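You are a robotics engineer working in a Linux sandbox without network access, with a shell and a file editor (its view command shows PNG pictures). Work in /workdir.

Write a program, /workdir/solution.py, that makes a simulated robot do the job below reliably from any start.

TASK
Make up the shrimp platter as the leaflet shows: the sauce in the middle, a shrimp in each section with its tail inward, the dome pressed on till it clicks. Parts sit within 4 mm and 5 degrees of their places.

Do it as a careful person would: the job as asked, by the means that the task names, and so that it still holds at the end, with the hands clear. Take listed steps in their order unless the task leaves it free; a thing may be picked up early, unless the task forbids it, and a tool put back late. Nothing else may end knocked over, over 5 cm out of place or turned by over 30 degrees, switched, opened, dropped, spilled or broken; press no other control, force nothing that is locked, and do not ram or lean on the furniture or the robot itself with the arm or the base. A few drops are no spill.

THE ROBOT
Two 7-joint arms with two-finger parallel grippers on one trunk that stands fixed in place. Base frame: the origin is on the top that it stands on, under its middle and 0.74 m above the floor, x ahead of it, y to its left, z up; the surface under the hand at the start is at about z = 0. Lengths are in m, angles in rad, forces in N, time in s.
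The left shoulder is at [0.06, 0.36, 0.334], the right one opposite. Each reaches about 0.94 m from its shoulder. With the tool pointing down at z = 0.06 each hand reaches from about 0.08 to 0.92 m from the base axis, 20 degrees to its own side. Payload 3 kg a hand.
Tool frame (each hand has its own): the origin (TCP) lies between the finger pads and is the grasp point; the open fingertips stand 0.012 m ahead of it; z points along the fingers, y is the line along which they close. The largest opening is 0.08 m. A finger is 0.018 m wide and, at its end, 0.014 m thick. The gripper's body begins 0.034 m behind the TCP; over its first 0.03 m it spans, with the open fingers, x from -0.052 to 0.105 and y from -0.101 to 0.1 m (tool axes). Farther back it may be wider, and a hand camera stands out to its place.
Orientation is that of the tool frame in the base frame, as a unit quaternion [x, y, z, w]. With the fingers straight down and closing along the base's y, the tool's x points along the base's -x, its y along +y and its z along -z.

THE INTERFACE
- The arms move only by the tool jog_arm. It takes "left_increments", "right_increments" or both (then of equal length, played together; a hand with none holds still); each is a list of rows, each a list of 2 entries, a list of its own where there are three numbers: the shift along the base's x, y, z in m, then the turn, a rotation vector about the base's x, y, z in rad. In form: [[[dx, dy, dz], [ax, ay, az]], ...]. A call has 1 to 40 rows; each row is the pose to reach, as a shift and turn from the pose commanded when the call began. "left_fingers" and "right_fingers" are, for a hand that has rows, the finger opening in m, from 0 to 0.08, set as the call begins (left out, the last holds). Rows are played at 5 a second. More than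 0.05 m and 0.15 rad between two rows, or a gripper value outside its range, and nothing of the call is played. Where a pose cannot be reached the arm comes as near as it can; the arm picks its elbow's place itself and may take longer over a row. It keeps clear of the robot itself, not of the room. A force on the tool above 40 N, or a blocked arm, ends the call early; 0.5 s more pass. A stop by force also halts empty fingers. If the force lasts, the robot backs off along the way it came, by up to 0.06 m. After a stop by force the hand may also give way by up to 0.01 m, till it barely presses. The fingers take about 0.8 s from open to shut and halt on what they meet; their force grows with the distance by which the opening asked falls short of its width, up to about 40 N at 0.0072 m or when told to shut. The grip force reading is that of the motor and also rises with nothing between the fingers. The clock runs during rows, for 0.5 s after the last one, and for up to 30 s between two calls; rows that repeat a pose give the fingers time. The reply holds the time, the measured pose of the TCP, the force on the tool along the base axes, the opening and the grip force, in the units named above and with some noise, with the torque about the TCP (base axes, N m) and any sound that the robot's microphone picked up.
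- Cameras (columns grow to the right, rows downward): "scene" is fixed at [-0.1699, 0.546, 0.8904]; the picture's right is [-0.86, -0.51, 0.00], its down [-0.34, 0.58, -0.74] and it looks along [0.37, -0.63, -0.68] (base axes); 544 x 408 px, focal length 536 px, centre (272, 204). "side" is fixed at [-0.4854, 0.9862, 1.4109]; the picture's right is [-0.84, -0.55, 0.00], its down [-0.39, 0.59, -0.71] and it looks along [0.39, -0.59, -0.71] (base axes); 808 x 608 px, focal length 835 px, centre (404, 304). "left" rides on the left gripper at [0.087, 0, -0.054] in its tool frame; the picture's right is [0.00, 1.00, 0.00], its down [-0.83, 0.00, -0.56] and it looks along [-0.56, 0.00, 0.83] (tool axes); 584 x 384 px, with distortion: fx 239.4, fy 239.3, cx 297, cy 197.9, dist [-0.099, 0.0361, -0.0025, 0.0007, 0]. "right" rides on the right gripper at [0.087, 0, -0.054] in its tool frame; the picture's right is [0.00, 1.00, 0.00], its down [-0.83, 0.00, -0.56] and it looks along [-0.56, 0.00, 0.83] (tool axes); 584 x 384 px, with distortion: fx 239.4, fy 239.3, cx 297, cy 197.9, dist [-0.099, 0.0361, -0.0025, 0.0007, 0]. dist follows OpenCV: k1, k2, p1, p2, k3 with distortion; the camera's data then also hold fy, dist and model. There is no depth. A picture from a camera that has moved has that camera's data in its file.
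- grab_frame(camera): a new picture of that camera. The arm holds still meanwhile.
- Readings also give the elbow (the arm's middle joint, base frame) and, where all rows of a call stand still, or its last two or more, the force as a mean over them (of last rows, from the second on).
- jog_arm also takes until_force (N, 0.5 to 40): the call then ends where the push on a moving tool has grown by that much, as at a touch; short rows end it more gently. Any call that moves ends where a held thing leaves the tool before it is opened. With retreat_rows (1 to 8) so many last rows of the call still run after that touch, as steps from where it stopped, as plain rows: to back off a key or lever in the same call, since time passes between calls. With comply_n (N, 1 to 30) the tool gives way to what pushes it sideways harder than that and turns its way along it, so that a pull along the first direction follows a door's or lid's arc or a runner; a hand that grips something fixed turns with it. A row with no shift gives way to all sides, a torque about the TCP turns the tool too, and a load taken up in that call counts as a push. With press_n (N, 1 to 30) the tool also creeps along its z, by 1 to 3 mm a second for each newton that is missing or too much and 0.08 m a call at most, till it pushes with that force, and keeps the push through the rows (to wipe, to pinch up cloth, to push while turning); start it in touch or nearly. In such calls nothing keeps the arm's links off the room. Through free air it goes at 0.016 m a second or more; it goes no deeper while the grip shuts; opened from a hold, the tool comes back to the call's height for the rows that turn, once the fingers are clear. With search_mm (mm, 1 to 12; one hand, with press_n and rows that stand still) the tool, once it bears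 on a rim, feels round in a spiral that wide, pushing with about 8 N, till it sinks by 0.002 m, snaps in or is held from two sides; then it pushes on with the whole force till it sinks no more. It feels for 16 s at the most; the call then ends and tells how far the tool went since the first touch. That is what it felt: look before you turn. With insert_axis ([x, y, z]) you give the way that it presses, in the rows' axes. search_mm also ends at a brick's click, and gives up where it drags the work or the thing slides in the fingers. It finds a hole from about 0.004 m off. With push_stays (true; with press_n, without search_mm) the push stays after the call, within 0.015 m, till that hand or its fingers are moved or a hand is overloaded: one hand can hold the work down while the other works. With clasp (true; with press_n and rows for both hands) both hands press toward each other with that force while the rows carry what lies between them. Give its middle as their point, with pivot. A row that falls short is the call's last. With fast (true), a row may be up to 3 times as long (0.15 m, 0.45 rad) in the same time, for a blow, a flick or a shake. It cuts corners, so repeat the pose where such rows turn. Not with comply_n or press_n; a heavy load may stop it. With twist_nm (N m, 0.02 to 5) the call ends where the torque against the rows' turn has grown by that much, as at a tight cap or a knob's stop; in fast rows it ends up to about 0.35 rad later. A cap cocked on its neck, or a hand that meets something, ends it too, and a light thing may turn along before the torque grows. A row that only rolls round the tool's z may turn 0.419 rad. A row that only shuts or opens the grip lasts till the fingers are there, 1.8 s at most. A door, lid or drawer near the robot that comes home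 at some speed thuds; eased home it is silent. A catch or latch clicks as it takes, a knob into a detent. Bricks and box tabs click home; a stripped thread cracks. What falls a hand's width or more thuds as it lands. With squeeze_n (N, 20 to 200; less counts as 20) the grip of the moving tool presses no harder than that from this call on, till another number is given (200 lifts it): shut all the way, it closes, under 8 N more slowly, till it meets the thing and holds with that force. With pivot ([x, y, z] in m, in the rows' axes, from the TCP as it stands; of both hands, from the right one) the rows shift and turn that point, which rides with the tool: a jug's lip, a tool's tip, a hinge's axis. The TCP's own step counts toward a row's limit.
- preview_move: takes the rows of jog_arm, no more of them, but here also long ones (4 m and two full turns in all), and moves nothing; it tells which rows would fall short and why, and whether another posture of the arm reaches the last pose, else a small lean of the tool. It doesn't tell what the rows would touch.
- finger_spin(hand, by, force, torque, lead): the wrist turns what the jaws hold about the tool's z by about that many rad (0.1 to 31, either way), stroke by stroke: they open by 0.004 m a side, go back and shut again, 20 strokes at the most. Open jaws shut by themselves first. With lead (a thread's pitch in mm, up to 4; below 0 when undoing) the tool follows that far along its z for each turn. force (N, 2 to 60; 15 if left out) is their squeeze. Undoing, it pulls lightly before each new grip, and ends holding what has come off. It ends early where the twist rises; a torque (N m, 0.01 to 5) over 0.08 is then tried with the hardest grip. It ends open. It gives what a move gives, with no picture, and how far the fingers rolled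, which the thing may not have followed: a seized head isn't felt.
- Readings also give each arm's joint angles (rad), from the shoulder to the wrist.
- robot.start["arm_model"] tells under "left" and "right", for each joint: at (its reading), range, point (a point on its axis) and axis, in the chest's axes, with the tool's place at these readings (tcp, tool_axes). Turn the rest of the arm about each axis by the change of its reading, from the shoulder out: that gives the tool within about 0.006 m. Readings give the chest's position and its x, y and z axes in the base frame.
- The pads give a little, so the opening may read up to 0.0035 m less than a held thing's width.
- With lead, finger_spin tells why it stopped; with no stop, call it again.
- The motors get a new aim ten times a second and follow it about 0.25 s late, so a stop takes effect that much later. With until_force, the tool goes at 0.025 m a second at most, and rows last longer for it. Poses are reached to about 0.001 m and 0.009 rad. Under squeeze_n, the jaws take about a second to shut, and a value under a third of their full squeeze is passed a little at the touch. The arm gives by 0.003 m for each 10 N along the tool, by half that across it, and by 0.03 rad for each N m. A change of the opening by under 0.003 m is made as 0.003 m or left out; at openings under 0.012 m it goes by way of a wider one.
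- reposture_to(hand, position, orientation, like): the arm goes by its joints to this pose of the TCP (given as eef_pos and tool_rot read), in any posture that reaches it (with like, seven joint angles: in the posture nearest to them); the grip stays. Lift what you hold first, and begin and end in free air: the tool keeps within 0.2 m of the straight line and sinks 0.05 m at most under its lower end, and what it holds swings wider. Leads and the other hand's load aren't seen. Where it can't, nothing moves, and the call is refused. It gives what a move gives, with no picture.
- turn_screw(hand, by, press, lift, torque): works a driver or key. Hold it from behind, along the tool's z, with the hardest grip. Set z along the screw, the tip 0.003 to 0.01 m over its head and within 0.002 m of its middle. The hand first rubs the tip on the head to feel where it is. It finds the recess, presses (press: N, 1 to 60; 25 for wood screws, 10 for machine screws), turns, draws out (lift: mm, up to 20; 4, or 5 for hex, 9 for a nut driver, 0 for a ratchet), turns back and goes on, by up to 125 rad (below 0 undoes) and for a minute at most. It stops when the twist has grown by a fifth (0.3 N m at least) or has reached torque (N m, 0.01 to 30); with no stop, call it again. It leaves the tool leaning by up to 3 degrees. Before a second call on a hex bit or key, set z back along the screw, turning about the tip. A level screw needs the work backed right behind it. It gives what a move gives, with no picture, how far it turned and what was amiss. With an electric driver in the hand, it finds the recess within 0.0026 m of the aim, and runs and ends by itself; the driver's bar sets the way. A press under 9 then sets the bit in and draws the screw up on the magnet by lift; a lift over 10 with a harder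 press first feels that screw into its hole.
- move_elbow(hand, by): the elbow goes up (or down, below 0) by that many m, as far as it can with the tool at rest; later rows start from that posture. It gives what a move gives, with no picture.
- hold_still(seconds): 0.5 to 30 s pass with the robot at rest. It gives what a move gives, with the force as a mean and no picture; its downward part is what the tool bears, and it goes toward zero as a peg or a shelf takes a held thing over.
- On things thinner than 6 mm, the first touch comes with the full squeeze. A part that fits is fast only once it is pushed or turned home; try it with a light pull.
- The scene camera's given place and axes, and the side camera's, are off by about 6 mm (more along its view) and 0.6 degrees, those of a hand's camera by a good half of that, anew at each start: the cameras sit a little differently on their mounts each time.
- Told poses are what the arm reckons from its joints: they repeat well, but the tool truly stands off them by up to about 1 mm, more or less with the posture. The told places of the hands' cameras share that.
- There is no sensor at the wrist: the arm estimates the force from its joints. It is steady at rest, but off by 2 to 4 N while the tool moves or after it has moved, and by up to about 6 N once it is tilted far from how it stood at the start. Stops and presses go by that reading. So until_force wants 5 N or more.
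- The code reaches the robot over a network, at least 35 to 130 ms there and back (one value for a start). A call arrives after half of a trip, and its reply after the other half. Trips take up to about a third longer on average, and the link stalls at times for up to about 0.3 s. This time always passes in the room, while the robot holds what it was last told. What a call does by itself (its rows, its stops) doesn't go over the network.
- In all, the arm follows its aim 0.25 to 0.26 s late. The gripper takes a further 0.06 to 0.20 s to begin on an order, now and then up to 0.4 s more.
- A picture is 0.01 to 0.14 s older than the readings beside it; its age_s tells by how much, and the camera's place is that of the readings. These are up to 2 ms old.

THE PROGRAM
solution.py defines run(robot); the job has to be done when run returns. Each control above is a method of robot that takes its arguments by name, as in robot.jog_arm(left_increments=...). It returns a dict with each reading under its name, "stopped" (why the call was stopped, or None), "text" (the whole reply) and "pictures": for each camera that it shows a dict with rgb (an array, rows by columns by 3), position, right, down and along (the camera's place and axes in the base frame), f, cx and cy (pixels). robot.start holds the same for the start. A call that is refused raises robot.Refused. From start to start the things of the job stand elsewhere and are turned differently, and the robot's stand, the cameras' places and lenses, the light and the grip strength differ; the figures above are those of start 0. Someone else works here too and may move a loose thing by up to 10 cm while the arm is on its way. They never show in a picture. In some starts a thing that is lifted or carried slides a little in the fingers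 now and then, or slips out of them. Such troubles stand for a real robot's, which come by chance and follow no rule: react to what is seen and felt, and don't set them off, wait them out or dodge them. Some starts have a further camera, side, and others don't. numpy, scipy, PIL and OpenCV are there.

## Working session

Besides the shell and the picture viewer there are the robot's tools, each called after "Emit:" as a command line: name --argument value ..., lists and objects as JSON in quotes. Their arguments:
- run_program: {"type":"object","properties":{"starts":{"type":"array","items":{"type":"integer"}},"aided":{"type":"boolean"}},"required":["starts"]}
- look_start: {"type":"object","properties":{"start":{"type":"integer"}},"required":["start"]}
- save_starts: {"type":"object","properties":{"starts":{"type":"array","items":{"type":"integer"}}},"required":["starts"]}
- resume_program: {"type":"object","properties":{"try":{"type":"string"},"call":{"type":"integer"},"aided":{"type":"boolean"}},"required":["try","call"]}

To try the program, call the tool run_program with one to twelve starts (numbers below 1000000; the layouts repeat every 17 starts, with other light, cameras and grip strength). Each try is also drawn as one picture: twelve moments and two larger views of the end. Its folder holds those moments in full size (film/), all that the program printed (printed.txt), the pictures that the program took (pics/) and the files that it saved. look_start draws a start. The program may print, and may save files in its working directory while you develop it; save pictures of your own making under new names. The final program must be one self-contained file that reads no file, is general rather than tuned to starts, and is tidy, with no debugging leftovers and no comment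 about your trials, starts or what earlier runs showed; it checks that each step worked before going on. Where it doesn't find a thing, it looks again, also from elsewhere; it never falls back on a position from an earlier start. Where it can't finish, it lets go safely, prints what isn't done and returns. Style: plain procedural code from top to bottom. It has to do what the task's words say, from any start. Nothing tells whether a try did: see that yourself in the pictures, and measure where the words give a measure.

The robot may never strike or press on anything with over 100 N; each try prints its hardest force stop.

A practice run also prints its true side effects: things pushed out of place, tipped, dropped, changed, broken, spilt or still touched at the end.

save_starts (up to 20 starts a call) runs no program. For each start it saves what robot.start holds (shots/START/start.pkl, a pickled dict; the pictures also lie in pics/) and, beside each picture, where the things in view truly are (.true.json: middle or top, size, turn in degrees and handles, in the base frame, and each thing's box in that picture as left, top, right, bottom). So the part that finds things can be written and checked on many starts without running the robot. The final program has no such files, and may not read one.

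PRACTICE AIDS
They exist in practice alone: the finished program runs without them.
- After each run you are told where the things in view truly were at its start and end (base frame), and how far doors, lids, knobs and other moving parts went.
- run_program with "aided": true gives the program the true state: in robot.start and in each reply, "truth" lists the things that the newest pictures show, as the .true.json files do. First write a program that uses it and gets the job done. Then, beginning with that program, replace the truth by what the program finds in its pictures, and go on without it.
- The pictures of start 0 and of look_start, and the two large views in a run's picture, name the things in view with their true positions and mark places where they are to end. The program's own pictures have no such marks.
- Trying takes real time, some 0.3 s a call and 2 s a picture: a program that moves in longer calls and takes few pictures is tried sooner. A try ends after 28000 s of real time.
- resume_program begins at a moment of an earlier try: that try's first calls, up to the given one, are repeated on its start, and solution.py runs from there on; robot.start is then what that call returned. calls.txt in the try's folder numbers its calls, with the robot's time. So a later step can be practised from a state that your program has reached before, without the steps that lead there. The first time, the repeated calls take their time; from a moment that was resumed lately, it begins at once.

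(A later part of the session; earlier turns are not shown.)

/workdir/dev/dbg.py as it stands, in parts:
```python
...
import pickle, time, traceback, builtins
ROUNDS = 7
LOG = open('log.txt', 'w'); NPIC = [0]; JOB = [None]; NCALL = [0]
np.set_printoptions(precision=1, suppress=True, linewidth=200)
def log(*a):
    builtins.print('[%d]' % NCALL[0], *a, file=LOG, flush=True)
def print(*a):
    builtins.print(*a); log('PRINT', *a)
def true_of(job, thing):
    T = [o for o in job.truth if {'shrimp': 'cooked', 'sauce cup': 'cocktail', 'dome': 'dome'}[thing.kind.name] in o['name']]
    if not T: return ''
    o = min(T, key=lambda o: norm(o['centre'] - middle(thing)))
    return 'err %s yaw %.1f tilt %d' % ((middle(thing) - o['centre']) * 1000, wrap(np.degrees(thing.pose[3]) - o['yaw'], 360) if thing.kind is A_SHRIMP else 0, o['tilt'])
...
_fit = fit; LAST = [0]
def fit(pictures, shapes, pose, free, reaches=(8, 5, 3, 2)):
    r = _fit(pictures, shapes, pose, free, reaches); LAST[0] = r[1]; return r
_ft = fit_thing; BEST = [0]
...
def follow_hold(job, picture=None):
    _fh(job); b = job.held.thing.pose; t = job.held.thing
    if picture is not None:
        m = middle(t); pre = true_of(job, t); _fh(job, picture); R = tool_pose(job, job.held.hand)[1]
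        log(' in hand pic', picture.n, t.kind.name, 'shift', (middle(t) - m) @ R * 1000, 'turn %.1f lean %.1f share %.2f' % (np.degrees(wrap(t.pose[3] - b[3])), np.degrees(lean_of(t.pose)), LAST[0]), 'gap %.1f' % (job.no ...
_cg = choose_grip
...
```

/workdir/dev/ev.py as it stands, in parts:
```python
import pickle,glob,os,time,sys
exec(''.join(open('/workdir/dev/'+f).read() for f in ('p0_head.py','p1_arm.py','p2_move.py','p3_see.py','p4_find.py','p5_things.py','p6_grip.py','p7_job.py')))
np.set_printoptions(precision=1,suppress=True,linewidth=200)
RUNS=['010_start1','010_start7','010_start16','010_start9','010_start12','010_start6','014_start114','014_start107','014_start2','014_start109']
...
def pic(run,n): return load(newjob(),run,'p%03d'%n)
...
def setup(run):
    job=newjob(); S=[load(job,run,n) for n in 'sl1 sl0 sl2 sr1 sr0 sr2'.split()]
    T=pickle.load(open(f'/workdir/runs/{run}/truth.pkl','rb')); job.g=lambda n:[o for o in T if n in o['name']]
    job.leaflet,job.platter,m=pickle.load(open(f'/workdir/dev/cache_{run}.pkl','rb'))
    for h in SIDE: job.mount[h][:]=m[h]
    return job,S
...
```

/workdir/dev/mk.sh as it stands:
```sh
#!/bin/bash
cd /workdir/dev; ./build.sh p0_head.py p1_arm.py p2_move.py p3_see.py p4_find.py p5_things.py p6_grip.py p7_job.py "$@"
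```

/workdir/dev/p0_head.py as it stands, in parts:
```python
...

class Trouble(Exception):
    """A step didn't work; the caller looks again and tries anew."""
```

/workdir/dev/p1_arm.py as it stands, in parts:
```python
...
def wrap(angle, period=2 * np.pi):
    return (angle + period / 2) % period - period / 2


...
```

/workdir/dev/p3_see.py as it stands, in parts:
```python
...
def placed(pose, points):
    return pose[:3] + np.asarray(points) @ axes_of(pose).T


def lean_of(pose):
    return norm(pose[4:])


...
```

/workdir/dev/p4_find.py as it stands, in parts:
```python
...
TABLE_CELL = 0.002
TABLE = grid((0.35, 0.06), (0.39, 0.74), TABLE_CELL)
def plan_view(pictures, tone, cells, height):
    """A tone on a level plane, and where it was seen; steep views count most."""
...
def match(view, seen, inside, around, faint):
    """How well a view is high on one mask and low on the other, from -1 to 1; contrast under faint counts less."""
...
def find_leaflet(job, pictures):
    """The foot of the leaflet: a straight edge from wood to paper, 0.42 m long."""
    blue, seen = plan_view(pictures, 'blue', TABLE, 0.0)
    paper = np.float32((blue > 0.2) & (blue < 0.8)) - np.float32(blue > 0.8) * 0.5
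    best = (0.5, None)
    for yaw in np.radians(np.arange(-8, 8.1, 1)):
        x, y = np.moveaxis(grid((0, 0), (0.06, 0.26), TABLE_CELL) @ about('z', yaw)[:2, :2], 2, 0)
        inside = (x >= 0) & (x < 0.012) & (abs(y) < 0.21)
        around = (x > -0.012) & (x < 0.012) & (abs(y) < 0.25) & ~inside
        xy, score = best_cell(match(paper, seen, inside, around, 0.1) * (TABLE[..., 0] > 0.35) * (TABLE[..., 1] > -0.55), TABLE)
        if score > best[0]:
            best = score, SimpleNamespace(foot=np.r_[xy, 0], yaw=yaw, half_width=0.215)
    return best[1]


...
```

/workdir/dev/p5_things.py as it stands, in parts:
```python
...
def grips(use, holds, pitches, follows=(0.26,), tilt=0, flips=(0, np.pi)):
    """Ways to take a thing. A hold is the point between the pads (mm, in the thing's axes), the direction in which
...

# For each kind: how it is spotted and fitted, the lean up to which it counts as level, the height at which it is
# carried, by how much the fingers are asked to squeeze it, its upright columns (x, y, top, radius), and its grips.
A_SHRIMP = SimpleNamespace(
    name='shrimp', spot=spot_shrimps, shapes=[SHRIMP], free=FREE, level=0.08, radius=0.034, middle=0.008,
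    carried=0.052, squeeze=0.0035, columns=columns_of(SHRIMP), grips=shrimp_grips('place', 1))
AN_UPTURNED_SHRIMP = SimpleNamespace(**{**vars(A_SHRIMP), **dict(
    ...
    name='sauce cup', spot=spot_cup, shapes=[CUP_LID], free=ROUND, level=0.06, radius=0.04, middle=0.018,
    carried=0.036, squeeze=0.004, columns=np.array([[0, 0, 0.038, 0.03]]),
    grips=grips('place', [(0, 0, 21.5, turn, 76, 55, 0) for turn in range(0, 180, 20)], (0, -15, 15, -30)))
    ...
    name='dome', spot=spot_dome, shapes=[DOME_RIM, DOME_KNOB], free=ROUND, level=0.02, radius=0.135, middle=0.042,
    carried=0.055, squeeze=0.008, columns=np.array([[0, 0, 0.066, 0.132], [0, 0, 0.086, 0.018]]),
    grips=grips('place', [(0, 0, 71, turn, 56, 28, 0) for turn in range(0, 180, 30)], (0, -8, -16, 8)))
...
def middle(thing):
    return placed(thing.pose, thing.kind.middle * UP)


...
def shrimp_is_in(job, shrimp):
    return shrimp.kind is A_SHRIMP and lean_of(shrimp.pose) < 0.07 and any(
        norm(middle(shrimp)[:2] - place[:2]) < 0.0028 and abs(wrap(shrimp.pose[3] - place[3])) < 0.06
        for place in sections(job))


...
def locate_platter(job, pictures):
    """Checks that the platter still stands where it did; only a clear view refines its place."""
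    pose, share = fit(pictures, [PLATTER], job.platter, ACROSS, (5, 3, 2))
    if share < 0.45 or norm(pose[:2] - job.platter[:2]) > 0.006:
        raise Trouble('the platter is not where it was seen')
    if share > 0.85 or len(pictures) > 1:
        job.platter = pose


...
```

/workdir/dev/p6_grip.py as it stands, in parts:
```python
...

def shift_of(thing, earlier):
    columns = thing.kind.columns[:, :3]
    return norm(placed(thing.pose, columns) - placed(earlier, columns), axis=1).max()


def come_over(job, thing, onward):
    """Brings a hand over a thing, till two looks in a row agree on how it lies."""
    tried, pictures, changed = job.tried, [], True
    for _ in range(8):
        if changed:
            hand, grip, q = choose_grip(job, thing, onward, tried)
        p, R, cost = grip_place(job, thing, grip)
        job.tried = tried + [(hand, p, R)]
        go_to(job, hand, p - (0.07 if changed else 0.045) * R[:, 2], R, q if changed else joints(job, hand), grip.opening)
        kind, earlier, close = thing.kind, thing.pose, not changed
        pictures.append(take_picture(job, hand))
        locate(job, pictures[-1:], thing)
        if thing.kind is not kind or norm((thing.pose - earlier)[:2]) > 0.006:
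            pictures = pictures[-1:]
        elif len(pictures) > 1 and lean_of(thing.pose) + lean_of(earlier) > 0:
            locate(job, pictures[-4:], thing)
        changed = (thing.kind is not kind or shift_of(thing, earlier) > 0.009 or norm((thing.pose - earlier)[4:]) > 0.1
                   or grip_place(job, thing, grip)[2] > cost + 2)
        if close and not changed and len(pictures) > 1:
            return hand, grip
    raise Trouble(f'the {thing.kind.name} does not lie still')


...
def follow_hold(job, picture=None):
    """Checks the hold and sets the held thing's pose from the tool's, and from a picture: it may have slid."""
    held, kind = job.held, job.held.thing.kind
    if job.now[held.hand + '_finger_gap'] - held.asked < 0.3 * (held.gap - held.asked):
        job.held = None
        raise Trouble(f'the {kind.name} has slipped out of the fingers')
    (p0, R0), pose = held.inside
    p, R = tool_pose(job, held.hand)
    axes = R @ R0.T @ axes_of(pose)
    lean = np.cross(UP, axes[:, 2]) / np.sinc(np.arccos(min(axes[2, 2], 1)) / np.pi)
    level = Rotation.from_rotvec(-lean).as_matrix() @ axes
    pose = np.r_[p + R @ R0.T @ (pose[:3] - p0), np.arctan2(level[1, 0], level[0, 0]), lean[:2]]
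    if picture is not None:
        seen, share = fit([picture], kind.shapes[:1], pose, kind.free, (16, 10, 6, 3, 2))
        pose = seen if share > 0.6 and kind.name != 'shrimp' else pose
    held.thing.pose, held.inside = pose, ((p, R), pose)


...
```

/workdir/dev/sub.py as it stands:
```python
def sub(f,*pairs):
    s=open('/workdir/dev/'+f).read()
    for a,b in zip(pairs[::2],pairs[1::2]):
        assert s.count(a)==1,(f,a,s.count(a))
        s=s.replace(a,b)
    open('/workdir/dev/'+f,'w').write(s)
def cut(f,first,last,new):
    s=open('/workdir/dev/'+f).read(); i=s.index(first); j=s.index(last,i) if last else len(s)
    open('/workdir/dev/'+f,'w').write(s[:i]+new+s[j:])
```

```bash
cd /workdir/dev; cat sub.py; python3 - <<'E'
from sub import *
sub('p4_find.py','''    """The foot of the leaflet: a straight edge from wood to paper, 0.42 m long."""''','''    """The foot of the leaflet: a straight edge from wood to paper, 0.42 m long, with blue print behind it."""''',
'''    best = (0.5, None)
    for yaw in np.radians(np.arange(-8''','''    printed = np.roll(ndimage.uniform_filter(np.float32(blue > 0.8), (30, 200)), -25, axis=0) > 0.08
    best = (0.5, None)
    for yaw in np.radians(np.arange(-8''',
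'''match(paper, seen, inside, around, 0.1) * (TABLE[..., 0] > 0.35) * (TABLE[..., 1] > -0.55), TABLE)''','''match(paper, seen, inside, around, 0.1) * printed * (TABLE[..., 0] > 0.35) * (TABLE[..., 1] > -0.55), TABLE)''')
sub('p5_things.py','''    """Checks that the platter still stands where it did; only a clear view refines its place."""''','''    """Checks that the platter still stands where it did; views from several sides refine its place."""''',
'''    if share > 0.85 or len(pictures) > 1:''','''    if len(pictures) > 1:''')
E
cat > t1.py <<'E'
exec(open('ev.py').read())
np.set_printoptions(precision=3)
def test(tag,job,S):
    blue, seen = plan_view(S, 'blue', TABLE, 0.0)
    pr=np.roll(ndimage.uniform_filter(np.float32(blue > 0.8), (30, 200)), -25, axis=0)
    l=find_leaflet(job,S); i=np.round((l.foot[:2]-TABLE[0,0])/TABLE_CELL).astype(int)
    j=np.round((np.array([l.foot[0]+.2,0.4])-TABLE[0,0])/TABLE_CELL).astype(int)
    print(tag,l.foot,round(l.yaw,2),'printed %.2f'%pr[i[0],i[1]], 'sill %.2f'%(pr[min(j[0],390),j[1]-50:j[1]+50].max()))
for run in RUNS:
    job,S=setup(run); test(run,job,S)
for run,ns in (('018_start2',(0,15,58,67)),('018_start0',(0,99,107)),('017_start0',(0,))):
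    for n in ns:
        try: S=[pic(run,k) for k in range(n,n+6)]; test((run,n,[round(p.position[2],2) for p in S][::5]),S[0].job,S)
        except Exception as e: print(run,n,repr(e))
E
python3 t1.py
```

```text
def sub(f,*pairs):
    s=open('/workdir/dev/'+f).read()
    for a,b in zip(pairs[::2],pairs[1::2]):
        assert s.count(a)==1,(f,a,s.count(a))
        s=s.replace(a,b)
    open('/workdir/dev/'+f,'w').write(s)
def cut(f,first,last,new):
    s=open('/workdir/dev/'+f).read(); i=s.index(first); j=s.index(last,i) if last else len(s)
    open('/workdir/dev/'+f,'w').write(s[:i]+new+s[j:])
010_start1 [ 0.556 -0.188  0.   ] -0.02 printed 0.11 sill 0.00
010_start7 [ 0.494 -0.248  0.   ] 0.02 printed 0.15 sill 0.00
010_start16 [ 0.532 -0.202  0.   ] -0.03 printed 0.11 sill 0.00
010_start9 [ 0.544 -0.102  0.   ] 0.0 printed 0.19 sill 0.00
010_start12 [ 0.548 -0.314  0.   ] 0.0 printed 0.16 sill 0.00
010_start6 [ 0.548 -0.212  0.   ] 0.0 printed 0.17 sill 0.00
014_start114 [ 0.546 -0.342  0.   ] 0.0 printed 0.12 sill 0.00
014_start107 [ 0.548 -0.202  0.   ] 0.03 printed 0.14 sill 0.00
014_start2 [ 0.496 -0.264  0.   ] 0.0 printed 0.09 sill 0.00
014_start109 [ 0.494 -0.25   0.   ] 0.02 printed 0.15 sill 0.00
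('018_start2', 0, [np.float64(0.45), np.float64(0.4)]) [ 0.494 -0.278  0.   ] 0.0 printed 0.08 sill 0.00
('018_start2', 15, [np.float64(0.44), np.float64(0.25)]) [0.69  0.292 0.   ] -0.03 printed 0.08 sill 0.00
('018_start2', 58, [np.float64(0.45), np.float64(0.42)]) [ 0.496 -0.282  0.   ] 0.0 printed 0.09 sill 0.00
018_start2 67 AttributeError("'NoneType' object has no attribute 'foot'")
('018_start0', 0, [np.float64(0.45), np.float64(0.4)]) [ 0.544 -0.39   0.   ] 0.0 printed 0.12 sill 0.00
('018_start0', 99, [np.float64(0.44), np.float64(0.41)]) [ 0.538 -0.39   0.   ] 0.0 printed 0.14 sill 0.00
('018_start0', 107, [np.float64(0.43), np.float64(0.4)]) [ 0.538 -0.39   0.   ] 0.0 printed 0.15 sill 0.00
('017_start0', 0, [np.float64(0.45), np.float64(0.4)]) [ 0.544 -0.39   0.   ] 0.0 printed 0.12 sill 0.00
```

```bash
cd /workdir/dev; python3 - <<'E'
from sub import *
cut('p4_find.py','    printed = np.roll','    best = (0.5, None)','''    printed = np.roll(ndimage.uniform_filter(np.float32(blue > 0.8), (30, 200)), -25, axis=0) > 0.03
    likely = printed & (abs(TABLE[..., 0] - 0.49) < 0.15) & (abs(TABLE[..., 1]) < 0.55)
''')
sub('p4_find.py','''0.1) * printed * (TABLE[..., 0] > 0.35) * (TABLE[..., 1] > -0.55), TABLE)''','''0.1) * likely, TABLE)''')
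sub('p6_grip.py','''def shift_of(thing, earlier):
    columns = thing.kind.columns[:, :3]
    return norm(placed(thing.pose, columns) - placed(earlier, columns), axis=1).max()''','''def shift_of(kind, pose, earlier):
    return norm(placed(pose, kind.columns[:, :3]) - placed(earlier, kind.columns[:, :3]), axis=1).max()''',
'shift_of(thing, earlier) > 0.009','shift_of(kind, thing.pose, earlier) > 0.009',
'''        pose = seen if share > 0.6 and kind.name != 'shrimp' else pose''','''        if share > 0.6 and shift_of(kind, seen, pose) >= kind.slid:
            pose = seen''')
sub('p5_things.py','squeeze=0.0035,','squeeze=0.0035, slid=0.005,','squeeze=0.004,','squeeze=0.004, slid=0,','squeeze=0.008,','squeeze=0.008, slid=0,',
'''# For each kind: how it is spotted and fitted, the lean up to which it counts as level, the height at which it is
# carried, by how much the fingers are asked to squeeze it, its upright columns (x, y, top, radius), and its grips.''',
'''# For each kind: how it is spotted and fitted, the lean up to which it counts as level, the height at which it is
# carried, by how much the fingers are asked to squeeze it, the least slide in the fingers that a picture tells for
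# sure, its upright columns (x, y, top, radius), and its grips.''',
'< 0.0028 and abs(wrap(shrimp.pose[3] - place[3])) < 0.06','< 0.0025 and abs(wrap(shrimp.pose[3] - place[3])) < 0.055')
sub('p0_head.py','''class Trouble''','''ROUNDS = 15  # how often the table is looked over before the job is given up


class Trouble''')
sub('dbg.py','ROUNDS = 7\n','',
'''def fit(pictures, shapes, pose, free, reaches=(8, 5, 3, 2)):
    r = _fit(pictures, shapes, pose, free, reaches); LAST[0] = r[1]; return r''','''def fit(pictures, shapes, pose, free, reaches=(8, 5, 3, 2)):
    r = _fit(pictures, shapes, pose, free, reaches); LAST[:] = r[1], r[0]; return r''',
'''        log(' in hand pic', picture.n, t.kind.name, 'shift', (middle(t) - m) @ R * 1000, 'turn %.1f lean %.1f share %.2f' % (np.degrees(wrap(t.pose[3] - b[3])), np.degrees(lean_of(t.pose)), LAST[0]), 'gap %.1f' % (job.now[job.held.hand + '_finger_gap'] * 1000), '| before', pre, '| after', true_of(job, t) if (t.pose != b).any() else '')''',
'''        seen = SimpleNamespace(kind=t.kind, pose=LAST[1]); d = shift_of(t.kind, seen.pose, b)
        log(' in hand pic', picture.n, t.kind.name, 'shift %.1f' % (d * 1000), 'APPLIED' * int(d >= t.kind.slid > 0), 'lean %.1f share %.2f' % (np.degrees(lean_of(seen.pose)), LAST[0]), 'gap %.1f' % (job.now[job.held.hand + '_finger_gap'] * 1000), '| before', pre, '| seen', true_of(job, seen))''')
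E
python3 t1.py | cut -c1-120 | tail -9; ./mk.sh dbg.py
```

```text
014_start109 [ 0.494 -0.25   0.   ] 0.02 printed 0.15 sill 0.00
('018_start2', 0, [np.float64(0.45), np.float64(0.4)]) [ 0.494 -0.278  0.   ] 0.0 printed 0.08 sill 0.00
('018_start2', 15, [np.float64(0.44), np.float64(0.25)]) [ 0.496 -0.284  0.   ] 0.0 printed 0.07 sill 0.00
('018_start2', 58, [np.float64(0.45), np.float64(0.42)]) [ 0.496 -0.282  0.   ] 0.0 printed 0.09 sill 0.00
('018_start2', 67, [np.float64(0.44), np.float64(0.41)]) [ 0.496 -0.282  0.   ] 0.0 printed 0.07 sill 0.00
('018_start0', 0, [np.float64(0.45), np.float64(0.4)]) [ 0.544 -0.39   0.   ] 0.0 printed 0.12 sill 0.00
('018_start0', 99, [np.float64(0.44), np.float64(0.41)]) [ 0.538 -0.39   0.   ] 0.0 printed 0.14 sill 0.00
('018_start0', 107, [np.float64(0.43), np.float64(0.4)]) [ 0.538 -0.39   0.   ] 0.0 printed 0.15 sill 0.00
('017_start0', 0, [np.float64(0.45), np.float64(0.4)]) [ 0.544 -0.39   0.   ] 0.0 printed 0.12 sill 0.00
```

Emit:
run_program --starts '[1,3,4,6,7,9]' --aided true

```text
start 1: the program ran to its end; ended at 1595 s after 3455 calls; force stops 2, the hardest at 44 N; side effects: none; picture: runs/019_start1/film.png
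truly, at the start (base frame, m): blue shrimp platter middle [0.538, 0.191, 0.012], turned 92.0 degrees; cocktail sauce cup middle [0.448, -0.027, 0.026], turned -90.0 degrees; cooked shrimp middle [0.252, 0.267, 0.008], turned -2.0 degrees; cooked shrimp middle [0.101, -0.021, 0.008], turned 129.0 degrees; cooked shrimp middle [0.22, -0.239, 0.013], turned 175.0 degrees; cooked shrimp middle [0.35, 0.2, 0.008], turned 110.0 degrees; cooked shrimp middle [0.515, -0.139, 0.012], turned -89.0 degrees; cooked shrimp middle [0.479, -0.252, 0.012], turned 173.0 degrees; cooked shrimp middle [0.277, 0.097, 0.008], turned -113.0 degrees; cooked shrimp middle [0.358, -0.182, 0.016], turned -110.0 degrees; clear platter dome middle [0.284, 0.488, 0.042], turned 84.0 degrees; shrimp platter leaflet middle [0.651, -0.191, 0.133], turned -91.0 degrees; blue cutting board middle [0.358, -0.11, 0.004], turned -90.0 degrees
truly, at the end (base frame, m): blue shrimp platter middle [0.538, 0.191, 0.012], turned 92.0 degrees; cocktail sauce cup middle [0.539, 0.192, 0.025], turned 91.0 degrees; cooked shrimp middle [0.252, 0.267, 0.008], turned -2.0 degrees; cooked shrimp middle [0.101, -0.021, 0.008], turned 129.0 degrees; cooked shrimp middle [0.22, -0.239, 0.013], turned 175.0 degrees; cooked shrimp middle [0.35, 0.2, 0.008], turned 110.0 degrees; cooked shrimp middle [0.597, 0.254, 0.015], turned 49.0 degrees; cooked shrimp middle [0.474, 0.251, 0.015], turned 135.0 degrees; cooked shrimp middle [0.277, 0.097, 0.008], turned -113.0 degrees; cooked shrimp middle [0.535, 0.276, 0.015], turned 93.0 degrees; clear platter dome middle [0.284, 0.488, 0.042], turned 84.0 degrees; sausage piece middle [0.245, -0.31, 0.02], turned -106.0 degrees; celery piece middle [0.306, -0.31, 0.017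], turned -75.0 degrees; sausage piece middle [0.245, -0.371, 0.02], turned -91.0 degrees; celery piece middle [0.306, -0.371, 0.017], turned -94.0 degrees; chicken piece middle [0.367, -0.31, 0.02], turned -97.0 degrees
truly, parts that move: third window sash turns from 0 (shut) to 80 (open) degrees: 0 at the start, 0 to 0 on the way, 0 at the end
stopped in row 2 (left hand): the force on the tool passed its limit at 44 N (the readings are from after the stop); the commanded pose is now the measured one; looking again
stopped in row 2 (left hand): the force on the tool passed its limit at 40 N (the readings are from after the stop); the commanded pose is now the measured one; looking again
iterencode_dict(o, _current_indent_level)
    yield from chunks
    yield from chunks
    yield from chunks
    yield from chunks
    yield buf + _floatstr(value)
                ~~~~~~~~~^^^^^^^
RecursionError: maximum recursion depth exceeded

VERDICT  cup 1.4 z25 215.4/176/0 407.0/-98/0 448.5/-52/15 102.6/-72/0 2.2/2/0 2.5/-2/0 195.9/65/0 2.6/1/0 dome 390.8 z42
calls 1495 pics 97 time 1594 cpu 74

start 3: the program ran to its end; ended at 3915 s after 3022 calls; force stops 0; side effects: none; picture: runs/019_start3/film.png
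truly, at the start (base frame, m): blue shrimp platter middle [0.269, 0.2, 0.012], turned 88.0 degrees; cocktail sauce cup middle [0.203, -0.083, 0.026], turned 27.0 degrees; cooked shrimp middle [0.405, -0.343, 0.008], turned -166.0 degrees; cooked shrimp middle [0.371, 0.011, 0.008], turned -162.0 degrees; cooked shrimp middle [0.242, 0.005, 0.008], turned 152.0 degrees; cooked shrimp middle [0.469, 0.2, 0.008], turned 16.0 degrees; cooked shrimp middle [0.4, -0.185, 0.016], turned 107.0 degrees; cooked shrimp middle [0.034, -0.186, 0.008], turned 167.0 degrees; cooked shrimp middle [0.485, 0.009, 0.008], turned -43.0 degrees; cooked shrimp middle [0.3, -0.225, 0.016], turned -31.0 degrees; clear platter dome middle [0.354, 0.514, 0.042], turned 7.0 degrees; shrimp platter leaflet middle [0.592, -0.265, 0.133], turned -90.0 degrees; blue cutting board middle [0.308, -0.16, 0.004], turned -90.0 degrees
truly, at the end (base frame, m): blue shrimp platter middle [0.267, 0.207, 0.012], turned 90.0 degrees; cocktail sauce cup middle [0.265, 0.206, 0.025], turned 162.0 degrees; cooked shrimp middle [0.205, 0.145, 0.015], turned -133.0 degrees; cooked shrimp middle [0.326, 0.269, 0.015], turned 46.0 degrees; cooked shrimp middle [0.33, 0.147, 0.015], turned -46.0 degrees; cooked shrimp middle [0.204, 0.266, 0.015], turned 134.0 degrees; cooked shrimp middle [0.345, 0.208, 0.015], turned -3.0 degrees; cooked shrimp middle [0.022, -0.187, 0.005], turned 146.0 degrees; cooked shrimp middle [0.269, 0.12, 0.015], turned -87.0 degrees; cooked shrimp middle [0.265, 0.292, 0.015], turned 91.0 degrees; clear platter dome middle [0.354, 0.514, 0.042], turned 7.0 degrees; sausage piece middle [0.195, -0.36, 0.02], turned -106.0 degrees; sausage piece middle [0.195, -0.421, 0.02], turned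 -91.0 degrees; celery piece middle [0.256, -0.36, 0.017], turned -75.0 degrees; blue cutting board middle [0.308, -0.16, 0.004], turned -90.0 degrees; celery piece middle [0.256, -0.421, 0.017], turned -94.0 degrees
truly, parts that move: third window sash turns from 0 (shut) to 80 (open) degrees: 0 at the start, 0 to 0 on the way, 0 at the end
the sauce cup is not where it was seen; looking again
the shrimp is not where it was seen; looking again
the shrimp has slipped out of the fingers; looking again
the arm falls short; looking again
no free way for the arm; looking again
the shrimp has slipped out of the fingers; looking again
the platter is not where it was seen; looking again
the arm is blocked; looking again
the arm is blocked; looking again
the arm is blocked; looking again
something is in the way of the shrimp; looking again
the arm is blocked; looking again
the arm falls short; looking again
the arm is blocked; looking again
the arm is blocked; looking again
Not done: 2 of the sections lack a shrimp that lies right; the dome is not pressed home
VERDICT  cup 2.2 z25 2.2/2/0 1.1/1/0 0.3/-1/0 0.9/-1/0 8.8/-3/0 379.6/-79/168 0.3/3/0 1.7/1/0 dome 319.1 z42
calls 2823 pics 496 time 3915 cpu 279

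start 4: the program ran to its end; ended at 2905 s after 2052 calls; force stops 1, the hardest at 40 N; side effects: none; picture: runs/019_start4/film.png
truly, at the start (base frame, m): blue shrimp platter middle [0.38, 0.084, 0.012], turned -88.0 degrees; cocktail sauce cup middle [0.435, -0.203, 0.026], turned 7.0 degrees; cooked shrimp middle [0.262, -0.098, 0.016], turned 16.0 degrees; cooked shrimp middle [0.121, -0.106, 0.008], turned 14.0 degrees; cooked shrimp middle [0.268, -0.291, 0.016], turned 5.0 degrees; cooked shrimp middle [0.376, -0.119, 0.016], turned -142.0 degrees; cooked shrimp middle [0.489, -0.394, 0.008], turned 30.0 degrees; cooked shrimp middle [0.359, -0.291, 0.016], turned -10.0 degrees; cooked shrimp middle [0.065, -0.223, 0.008], turned -8.0 degrees; cooked shrimp middle [0.492, -0.28, 0.016], turned -168.0 degrees; clear platter dome middle [0.322, 0.418, 0.042], turned -69.0 degrees; shrimp platter leaflet middle [0.647, -0.303, 0.133], turned -89.0 degrees; chicken piece middle [0.367, -0.41, 0.02], turned -97.0 degrees; chicken piece middle [0.367, -0.471, 0.02], turned -71.0 degrees; blue cutting board middle [0.358, -0.21, 0.004], turned -90.0 degrees; celery piece middle [0.306, -0.41, 0.017], turned -75.0 degrees
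truly, at the end (base frame, m): blue shrimp platter middle [0.38, 0.084, 0.012], turned -88.0 degrees; cocktail sauce cup middle [0.381, 0.085, 0.025], turned -172.0 degrees; cooked shrimp middle [0.341, -0.219, 0.016], turned 127.0 degrees; cooked shrimp middle [0.469, 0.104, 0.022], turned 8.0 degrees; cooked shrimp middle [0.437, 0.15, 0.015], turned 46.0 degrees; cooked shrimp middle [0.436, 0.033, 0.015], turned -47.0 degrees; cooked shrimp middle [0.341, -0.139, 0.016], turned 138.0 degrees; cooked shrimp middle [0.465, 0.084, 0.015], turned 3.0 degrees; cooked shrimp middle [0.063, -0.224, 0.008], turned -13.0 degrees; cooked shrimp middle [0.375, 0.17, 0.015], turned 92.0 degrees; clear platter dome middle [0.322, 0.418, 0.042], turned -69.0 degrees; sausage piece middle [0.245, -0.532, 0.02], turned -100.0 degrees; onion wedge middle [0.306, -0.594, 0.018], turned -95.0 degrees; bell pepper piece middle [0.306, -0.532, 0.017], turned -92.0 degrees; sausage piece middle [0.245, -0.471, 0.02], turned -91.0 degrees; white cutting board middle [0.306, -0.502, 0.004], turned -90.0 degrees
truly, parts that move: third window sash turns from 0 (shut) to 80 (open) degrees: 0 at the start, 0 to 0 on the way, 0 at the end; small cooker dial turns from 0 (shut) to 180 (open) degrees: 0 at the start, 0 to 0 on the way, 0 at the end
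the shrimps do not come to lie in their places; looking again
the shrimp has slipped out of the fingers; looking again
the shrimp could not be gripped; looking again
the shrimp is not where it was seen; looking again
the shrimp is not where it was seen; looking again
the shrimp is not where it was seen; looking again
the shrimp is not where it was seen; looking again
the shrimp is not where it was seen; looking again
the shrimp is not where it was seen; looking again
the shrimp is not where it was seen; looking again
the shrimp is not where it was seen; looking again
stopped (right hand): the force on the tool passed its limit at 40 N (the readings are from after the stop); the commanded pose is now the measured one; looking again
the shrimp is not where it was seen; looking again
the shrimp is not where it was seen; looking again
the shrimp is not where it was seen; looking again
Not done: 6 of the sections lack a shrimp that lies right; the dome is not pressed home
VERDICT  cup 1.4 z25 220.9/-145/0 16.7/6/35 1.4/-1/0 11.0/-4/0 143.4/-134/0 5.3/1/0 355.6/120/0 0.6/0/0 dome 339.0 z42
calls 2050 pics 386 time 2905 cpu 268

start 6: the program ran to its end; ended at 2796 s after 2120 calls; force stops 0; side effects: none; picture: runs/019_start6/film.png
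truly, at the start (base frame, m): blue shrimp platter middle [0.341, 0.171, 0.012], turned -92.0 degrees; cocktail sauce cup middle [0.488, -0.092, 0.026], turned -147.0 degrees; cooked shrimp middle [0.121, 0.024, 0.008], turned -132.0 degrees; cooked shrimp middle [0.268, -0.24, 0.016], turned 19.0 degrees; cooked shrimp middle [0.495, -0.204, 0.016], turned -77.0 degrees; cooked shrimp middle [0.319, -0.016, 0.016], turned 175.0 degrees; cooked shrimp middle [0.179, -0.195, 0.008], turned -166.0 degrees; cooked shrimp middle [0.277, -0.148, 0.016], turned -104.0 degrees; cooked shrimp middle [0.354, -0.134, 0.016], turned 177.0 degrees; cooked shrimp middle [0.434, -0.207, 0.016], turned -81.0 degrees; clear platter dome middle [0.393, 0.499, 0.042], turned -108.0 degrees; shrimp platter leaflet middle [0.642, -0.215, 0.133], turned -90.0 degrees; blue cutting board middle [0.358, -0.11, 0.004], turned -90.0 degrees; chicken piece middle [0.367, -0.31, 0.02], turned -97.0 degrees
truly, at the end (base frame, m): blue shrimp platter middle [0.341, 0.172, 0.012], turned -92.0 degrees; cocktail sauce cup middle [0.342, 0.172, 0.025], turned 123.0 degrees; cooked shrimp middle [0.341, 0.085, 0.015], turned -89.0 degrees; cooked shrimp middle [0.34, 0.259, 0.015], turned 86.0 degrees; cooked shrimp middle [0.279, 0.233, 0.015], turned 133.0 degrees; cooked shrimp middle [0.428, 0.171, 0.015], turned -2.0 degrees; cooked shrimp middle [0.255, 0.172, 0.015], turned 178.0 degrees; cooked shrimp middle [0.403, 0.111, 0.015], turned -49.0 degrees; cooked shrimp middle [0.405, 0.233, 0.015], turned 42.0 degrees; cooked shrimp middle [0.28, 0.111, 0.015], turned -137.0 degrees; clear platter dome middle [0.341, 0.172, 0.056], turned -109.0 degrees; blue cutting board middle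 [0.358, -0.11, 0.004], turned -90.0 degrees
the shrimp has slipped out of the fingers; looking again
the shrimp has slipped out of the fingers; looking again
the shrimp has slipped out of the fingers; looking again
the shrimp is not where it was seen; looking again
The shrimp platter is made up and its dome has clicked home.
VERDICT  cup 1.0 z25 1.1/3/0 2.0/-2/0 1.8/0/0 0.3/0/0 1.3/0/0 1.8/-2/0 2.0/-1/0 1.1/0/0 dome 0.0 z56
calls 2120 pics 364 time 2796 cpu 137

start 7: the program ran to its end; ended at 3113 s after 2242 calls; force stops 0; side effects: none; picture: runs/019_start7/film.png
truly, at the start (base frame, m): blue shrimp platter middle [0.323, 0.133, 0.012], turned -91.0 degrees; cocktail sauce cup middle [0.44, -0.128, 0.026], turned 96.0 degrees; cooked shrimp middle [0.252, -0.144, 0.016], turned -146.0 degrees; cooked shrimp middle [0.052, -0.107, 0.008], turned 101.0 degrees; cooked shrimp middle [0.038, -0.233, 0.008], turned -14.0 degrees; cooked shrimp middle [0.297, -0.058, 0.016], turned -141.0 degrees; cooked shrimp middle [0.356, -0.167, 0.016], turned -108.0 degrees; cooked shrimp middle [0.345, -0.245, 0.016], turned -150.0 degrees; cooked shrimp middle [0.419, -0.329, 0.008], turned -37.0 degrees; cooked shrimp middle [0.453, -0.206, 0.014], turned -99.0 degrees; clear platter dome middle [0.413, 0.483, 0.042], turned -135.0 degrees; shrimp platter leaflet middle [0.59, -0.249, 0.133], turned -89.0 degrees; chicken piece middle [0.317, -0.36, 0.02], turned -97.0 degrees; chicken piece middle [0.317, -0.421, 0.02], turned -71.0 degrees; blue cutting board middle [0.308, -0.16, 0.004], turned -90.0 degrees; small glass lid middle [0.478, -0.575, 0.026], turned -90.0 degrees
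truly, at the end (base frame, m): blue shrimp platter middle [0.323, 0.133, 0.012], turned -91.0 degrees; cocktail sauce cup middle [0.323, 0.134, 0.025], turned 51.0 degrees; cooked shrimp middle [0.321, 0.22, 0.015], turned 88.0 degrees; cooked shrimp middle [0.262, 0.07, 0.015], turned -135.0 degrees; cooked shrimp middle [0.024, -0.235, 0.008], turned -36.0 degrees; cooked shrimp middle [0.386, 0.19, 0.015], turned 51.0 degrees; cooked shrimp middle [0.384, 0.073, 0.015], turned -47.0 degrees; cooked shrimp middle [0.41, 0.134, 0.015], turned -3.0 degrees; cooked shrimp middle [0.236, 0.132, 0.015], turned 179.0 degrees; cooked shrimp middle [0.261, 0.194, 0.015], turned 133.0 degrees; clear platter dome middle [0.413, 0.483, 0.042], turned -135.0 degrees; blue cutting board middle [0.308, -0.16, 0.004], turned -90.0 degrees
truly, parts that move: third window sash turns from 0 (shut) to 80 (open) degrees: 0 at the start, 0 to 0 on the way, 0 at the end
stopped in row 2 (left hand): the arm was blocked (arm near the robot's body); the commanded pose is now the measured one; looking again
stopped in row 2 (left hand): the arm was blocked (arm near the robot's body); the commanded pose is now the measured one; looking again
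the shrimp could not be gripped; looking again
no hand can get at the shrimp; looking again
no hand can get at the shrimp; looking again
no hand can get at the shrimp; looking again
no hand can get at the shrimp; looking again
no hand can get at the shrimp; looking again
no hand can get at the shrimp; looking again
no hand can get at the shrimp; looking again
no hand can get at the shrimp; looking again
no hand can get at the shrimp; looking again
no hand can get at the shrimp; looking again
no hand can get at the shrimp; looking again
no hand can get at the shrimp; looking again
Not done: 2 of the sections lack a shrimp that lies right; the dome is not pressed home
VERDICT  cup 1.0 z25 1.5/-1/0 1.3/1/0 388.0/100/0 5.1/7/0 1.2/-1/0 0.6/-2/0 0.6/0/0 0.3/-1/0 dome 361.4 z42
calls 2218 pics 424 time 3112 cpu 259

start 9: the program ran to its end; ended at 9122 s after 6606 calls; force stops 0; side effects: none; picture: runs/019_start9/film.png
truly, at the start (base frame, m): blue shrimp platter middle [0.368, 0.28, 0.012], turned -90.0 degrees; cocktail sauce cup middle [0.259, -0.101, 0.026], turned 178.0 degrees; cooked shrimp middle [0.197, 0.066, 0.012], turned 173.0 degrees; cooked shrimp middle [0.474, -0.23, 0.008], turned 9.0 degrees; cooked shrimp middle [0.497, -0.005, 0.016], turned -177.0 degrees; cooked shrimp middle [0.345, -0.003, 0.016], turned -17.0 degrees; cooked shrimp middle [0.502, 0.102, 0.015], turned 76.0 degrees; cooked shrimp middle [0.331, -0.141, 0.015], turned -172.0 degrees; cooked shrimp middle [0.124, -0.002, 0.008], turned -10.0 degrees; cooked shrimp middle [0.477, -0.108, 0.016], turned -87.0 degrees; clear platter dome middle [0.272, 0.613, 0.042], turned -106.0 degrees; shrimp platter leaflet middle [0.64, -0.109, 0.133], turned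 -90.0 degrees; blue cutting board middle [0.358, -0.01, 0.004], turned -90.0 degrees
truly, at the end (base frame, m): blue shrimp platter middle [0.371, 0.279, 0.012], turned -91.0 degrees; cocktail sauce cup middle [0.371, 0.279, 0.025], turned 41.0 degrees; cooked shrimp middle [0.431, 0.218, 0.015], turned -46.0 degrees; cooked shrimp middle [0.309, 0.341, 0.015], turned 133.0 degrees; cooked shrimp middle [0.457, 0.28, 0.015], turned -3.0 degrees; cooked shrimp middle [0.37, 0.192, 0.015], turned -89.0 degrees; cooked shrimp middle [0.31, 0.219, 0.015], turned -135.0 degrees; cooked shrimp middle [0.433, 0.337, 0.015], turned 43.0 degrees; cooked shrimp middle [0.371, 0.365, 0.015], turned 91.0 degrees; cooked shrimp middle [0.284, 0.279, 0.015], turned -180.0 degrees; clear platter dome middle [0.272, 0.613, 0.042], turned -106.0 degrees; blue cutting board middle [0.358, -0.01, 0.004], turned -90.0 degrees
truly, parts that move: small cooker dial turns from 0 (shut) to 180 (open) degrees: 0 at the start, 0 to 0 on the way, 0 at the end; third window sash turns from 0 (shut) to 80 (open) degrees: 0 at the start, 0 to 0 on the way, 0 at the end
the shrimp is not where it was seen; looking again
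the shrimps do not come to lie in their places; looking again
something is in the way of the shrimp; looking again
something is in the way of the shrimp; looking again
the shrimp is not where it was seen; looking again
the shrimp is not where it was seen; looking again
no free way for the arm; looking again
the shrimps do not come to lie in their places; looking again
the shrimp has slipped out of the fingers; looking again
the shrimp is not where it was seen; looking again
the shrimp has slipped out of the fingers; looking again
the shrimps do not come to lie in their places; looking again
the shrimps do not come to lie in their places; looking again
something is in the way of the shrimp; looking again
the shrimps do not come to lie in their places; looking again
Not done: 1 of the sections lack a shrimp that lies right; the dome is not pressed home
VERDICT  cup 0.0 z25 1.7/0/0 1.1/-1/0 0.9/-2/0 1.5/2/0 1.7/1/0 3.8/-1/0 0.9/2/0 0.6/1/0 dome 348.4 z42
calls 6606 pics 1173 time 9122 cpu 416
```

```bash
cd /workdir/dev; cat > lg <<'E'
#!/bin/bash
# lg run from to [grep-pattern]
awk -F'[][]' -v a=$2 -v b=$3 '($2>=a && $2<=b)' /workdir/runs/$1/log.txt | grep -- "${4:-.}" | grep -v "fingers 80" | sed 's/ locate shrimp pic/ LS/; s/platter pic/PP/; s/ l0\.0)/)/; s/ tilt 0//g; s/choose shrimp/CH/; s/ *\[-3.5  7.   7. \]//; s/follow 0.26 //; s/ t [0-9.]* \[/ [/; s/in hand pic/IH/; s/; the commanded pose.*//; s/(the readings are.*//; s/REFUSED reposture_to/REF/; s/; nothing moved//; s/; looking again//; s/  */ /g; s/\(\.[0-9][0-9][0-9]\)[0-9]/\1/g' | cut -c1-${W:-170}
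E
chmod +x lg; ./lg 019_start1 0 300 "choose\|PRINT\|STOP\|SHORT\|REFUSED\|way cost\|found" | head -40
```

```text
[45] found 8 upturned 0 platter (0.539 0.189 0.000 y2.0) board [ 362. -110.] [252. 280.] mount [-0.7 -0.3 2. 1.7 1.6 3.4] [-1.5 -2.4 -2.5 5.6 -0.5 -3.6]
[45] choose sauce cup (0.454 -0.026 0.006 y0.0) left place [ 0. 0. 21.5] op 76 dir 140 pitch 0 cost 0.0 rise 0.0 [ 0.8 0.4 0. 2.2 -0. 0.5 1.7]
[75] CH (0.358 -0.184 0.005 y-110.0) left place op 30 dir 95 pitch 0 cost 0.9 rise 1.5 [ 1. 0.6 0. 1.9 -0. 0.6 -0.8]
[79] CH (0.431 -0.163 0.008 y-105.8) left place op 30 dir 95 pitch 0 cost 0.0 rise 0.0 [ 0.9 0.6 0. 1.8 -0. 0.7 -0.8]
[108] CH (0.622 0.192 0.007 y1.9) left place op 27 dir 95 pitch 0 follow 0.30 cost 1.5 rise 0.0 [ 0.5 0.5 -0.2 2.1 -0. 0.6 0.5]
[134] CH (0.535 0.275 0.007 y95.2) left place op 27 dir 95 pitch 0 follow 0.30 cost 1.5 rise 0.0 [0.2 0.3 0. 2.4 0.1 0.6 1.9]
[157] CH (0.514 -0.138 0.005 y-80.0) left fetch [ 17. -17. 7.] op 31 dir 180 pitch 0 cost 5.9 rise 1.5 [ 0.9 0.7 -0. 1.7 0. 0.8 1. ]
[162] CH (0.514 -0.139 0.000 y-88.4 l16.3) left fetch [ 17. -17. 7.] op 31 dir 180 pitch 0 follow 0.00 cost 6.6 rise 2.6 [0.6 0.9 0.3 1.4 0. 1.1 0.8]
[196] CH (0.340 -0.060 0.008 y27.6) left place op 30 dir -85 pitch 0 cost 0.0 rise 0.0 [ 1. 0.3 -0. 2.4 0. 0.4 -1.6]
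[227] CH (0.599 0.247 0.009 y58.6 l6.2) left place op 27 dir -85 pitch 0 follow 0.30 cost 1.5 rise 0.0 [ 0.1 0.4 0.1 2.2 0. 0.6 -1.9]
[229] SHORT 5.1 []
[232] STOP jog_arm stopped in row 2 (left hand): the force on the tool passed its limit at 44 N (th '' {'left_fingers': 0.027}
[232] PRINT stopped in row 2 (left hand): the force on the tool passed its limit at 44 N 
[274] found 8 upturned 0 platter (0.539 0.189 0.000 y1.7) board [ 358. -111.] [254. 280.] mount [-1. -0.3 1.9 1.5 2.9 3.9] [-1.6 -2.5 -2.4 5.9 -0.3 -1.4]
[274] CH (0.600 0.246 0.008 y57.9 l6.7) left place op 27 dir 95 pitch 0 follow 0.30 cost 2.0 rise 0.9 [0.1 0.4 0.1 2.2 0. 0.5 1.3]
[279] STOP jog_arm stopped in row 2 (left hand): the force on the tool passed its limit at 40 N (th '' {'left_fingers': 0.027}
[279] PRINT stopped in row 2 (left hand): the force on the tool passed its limit at 40 N 
```

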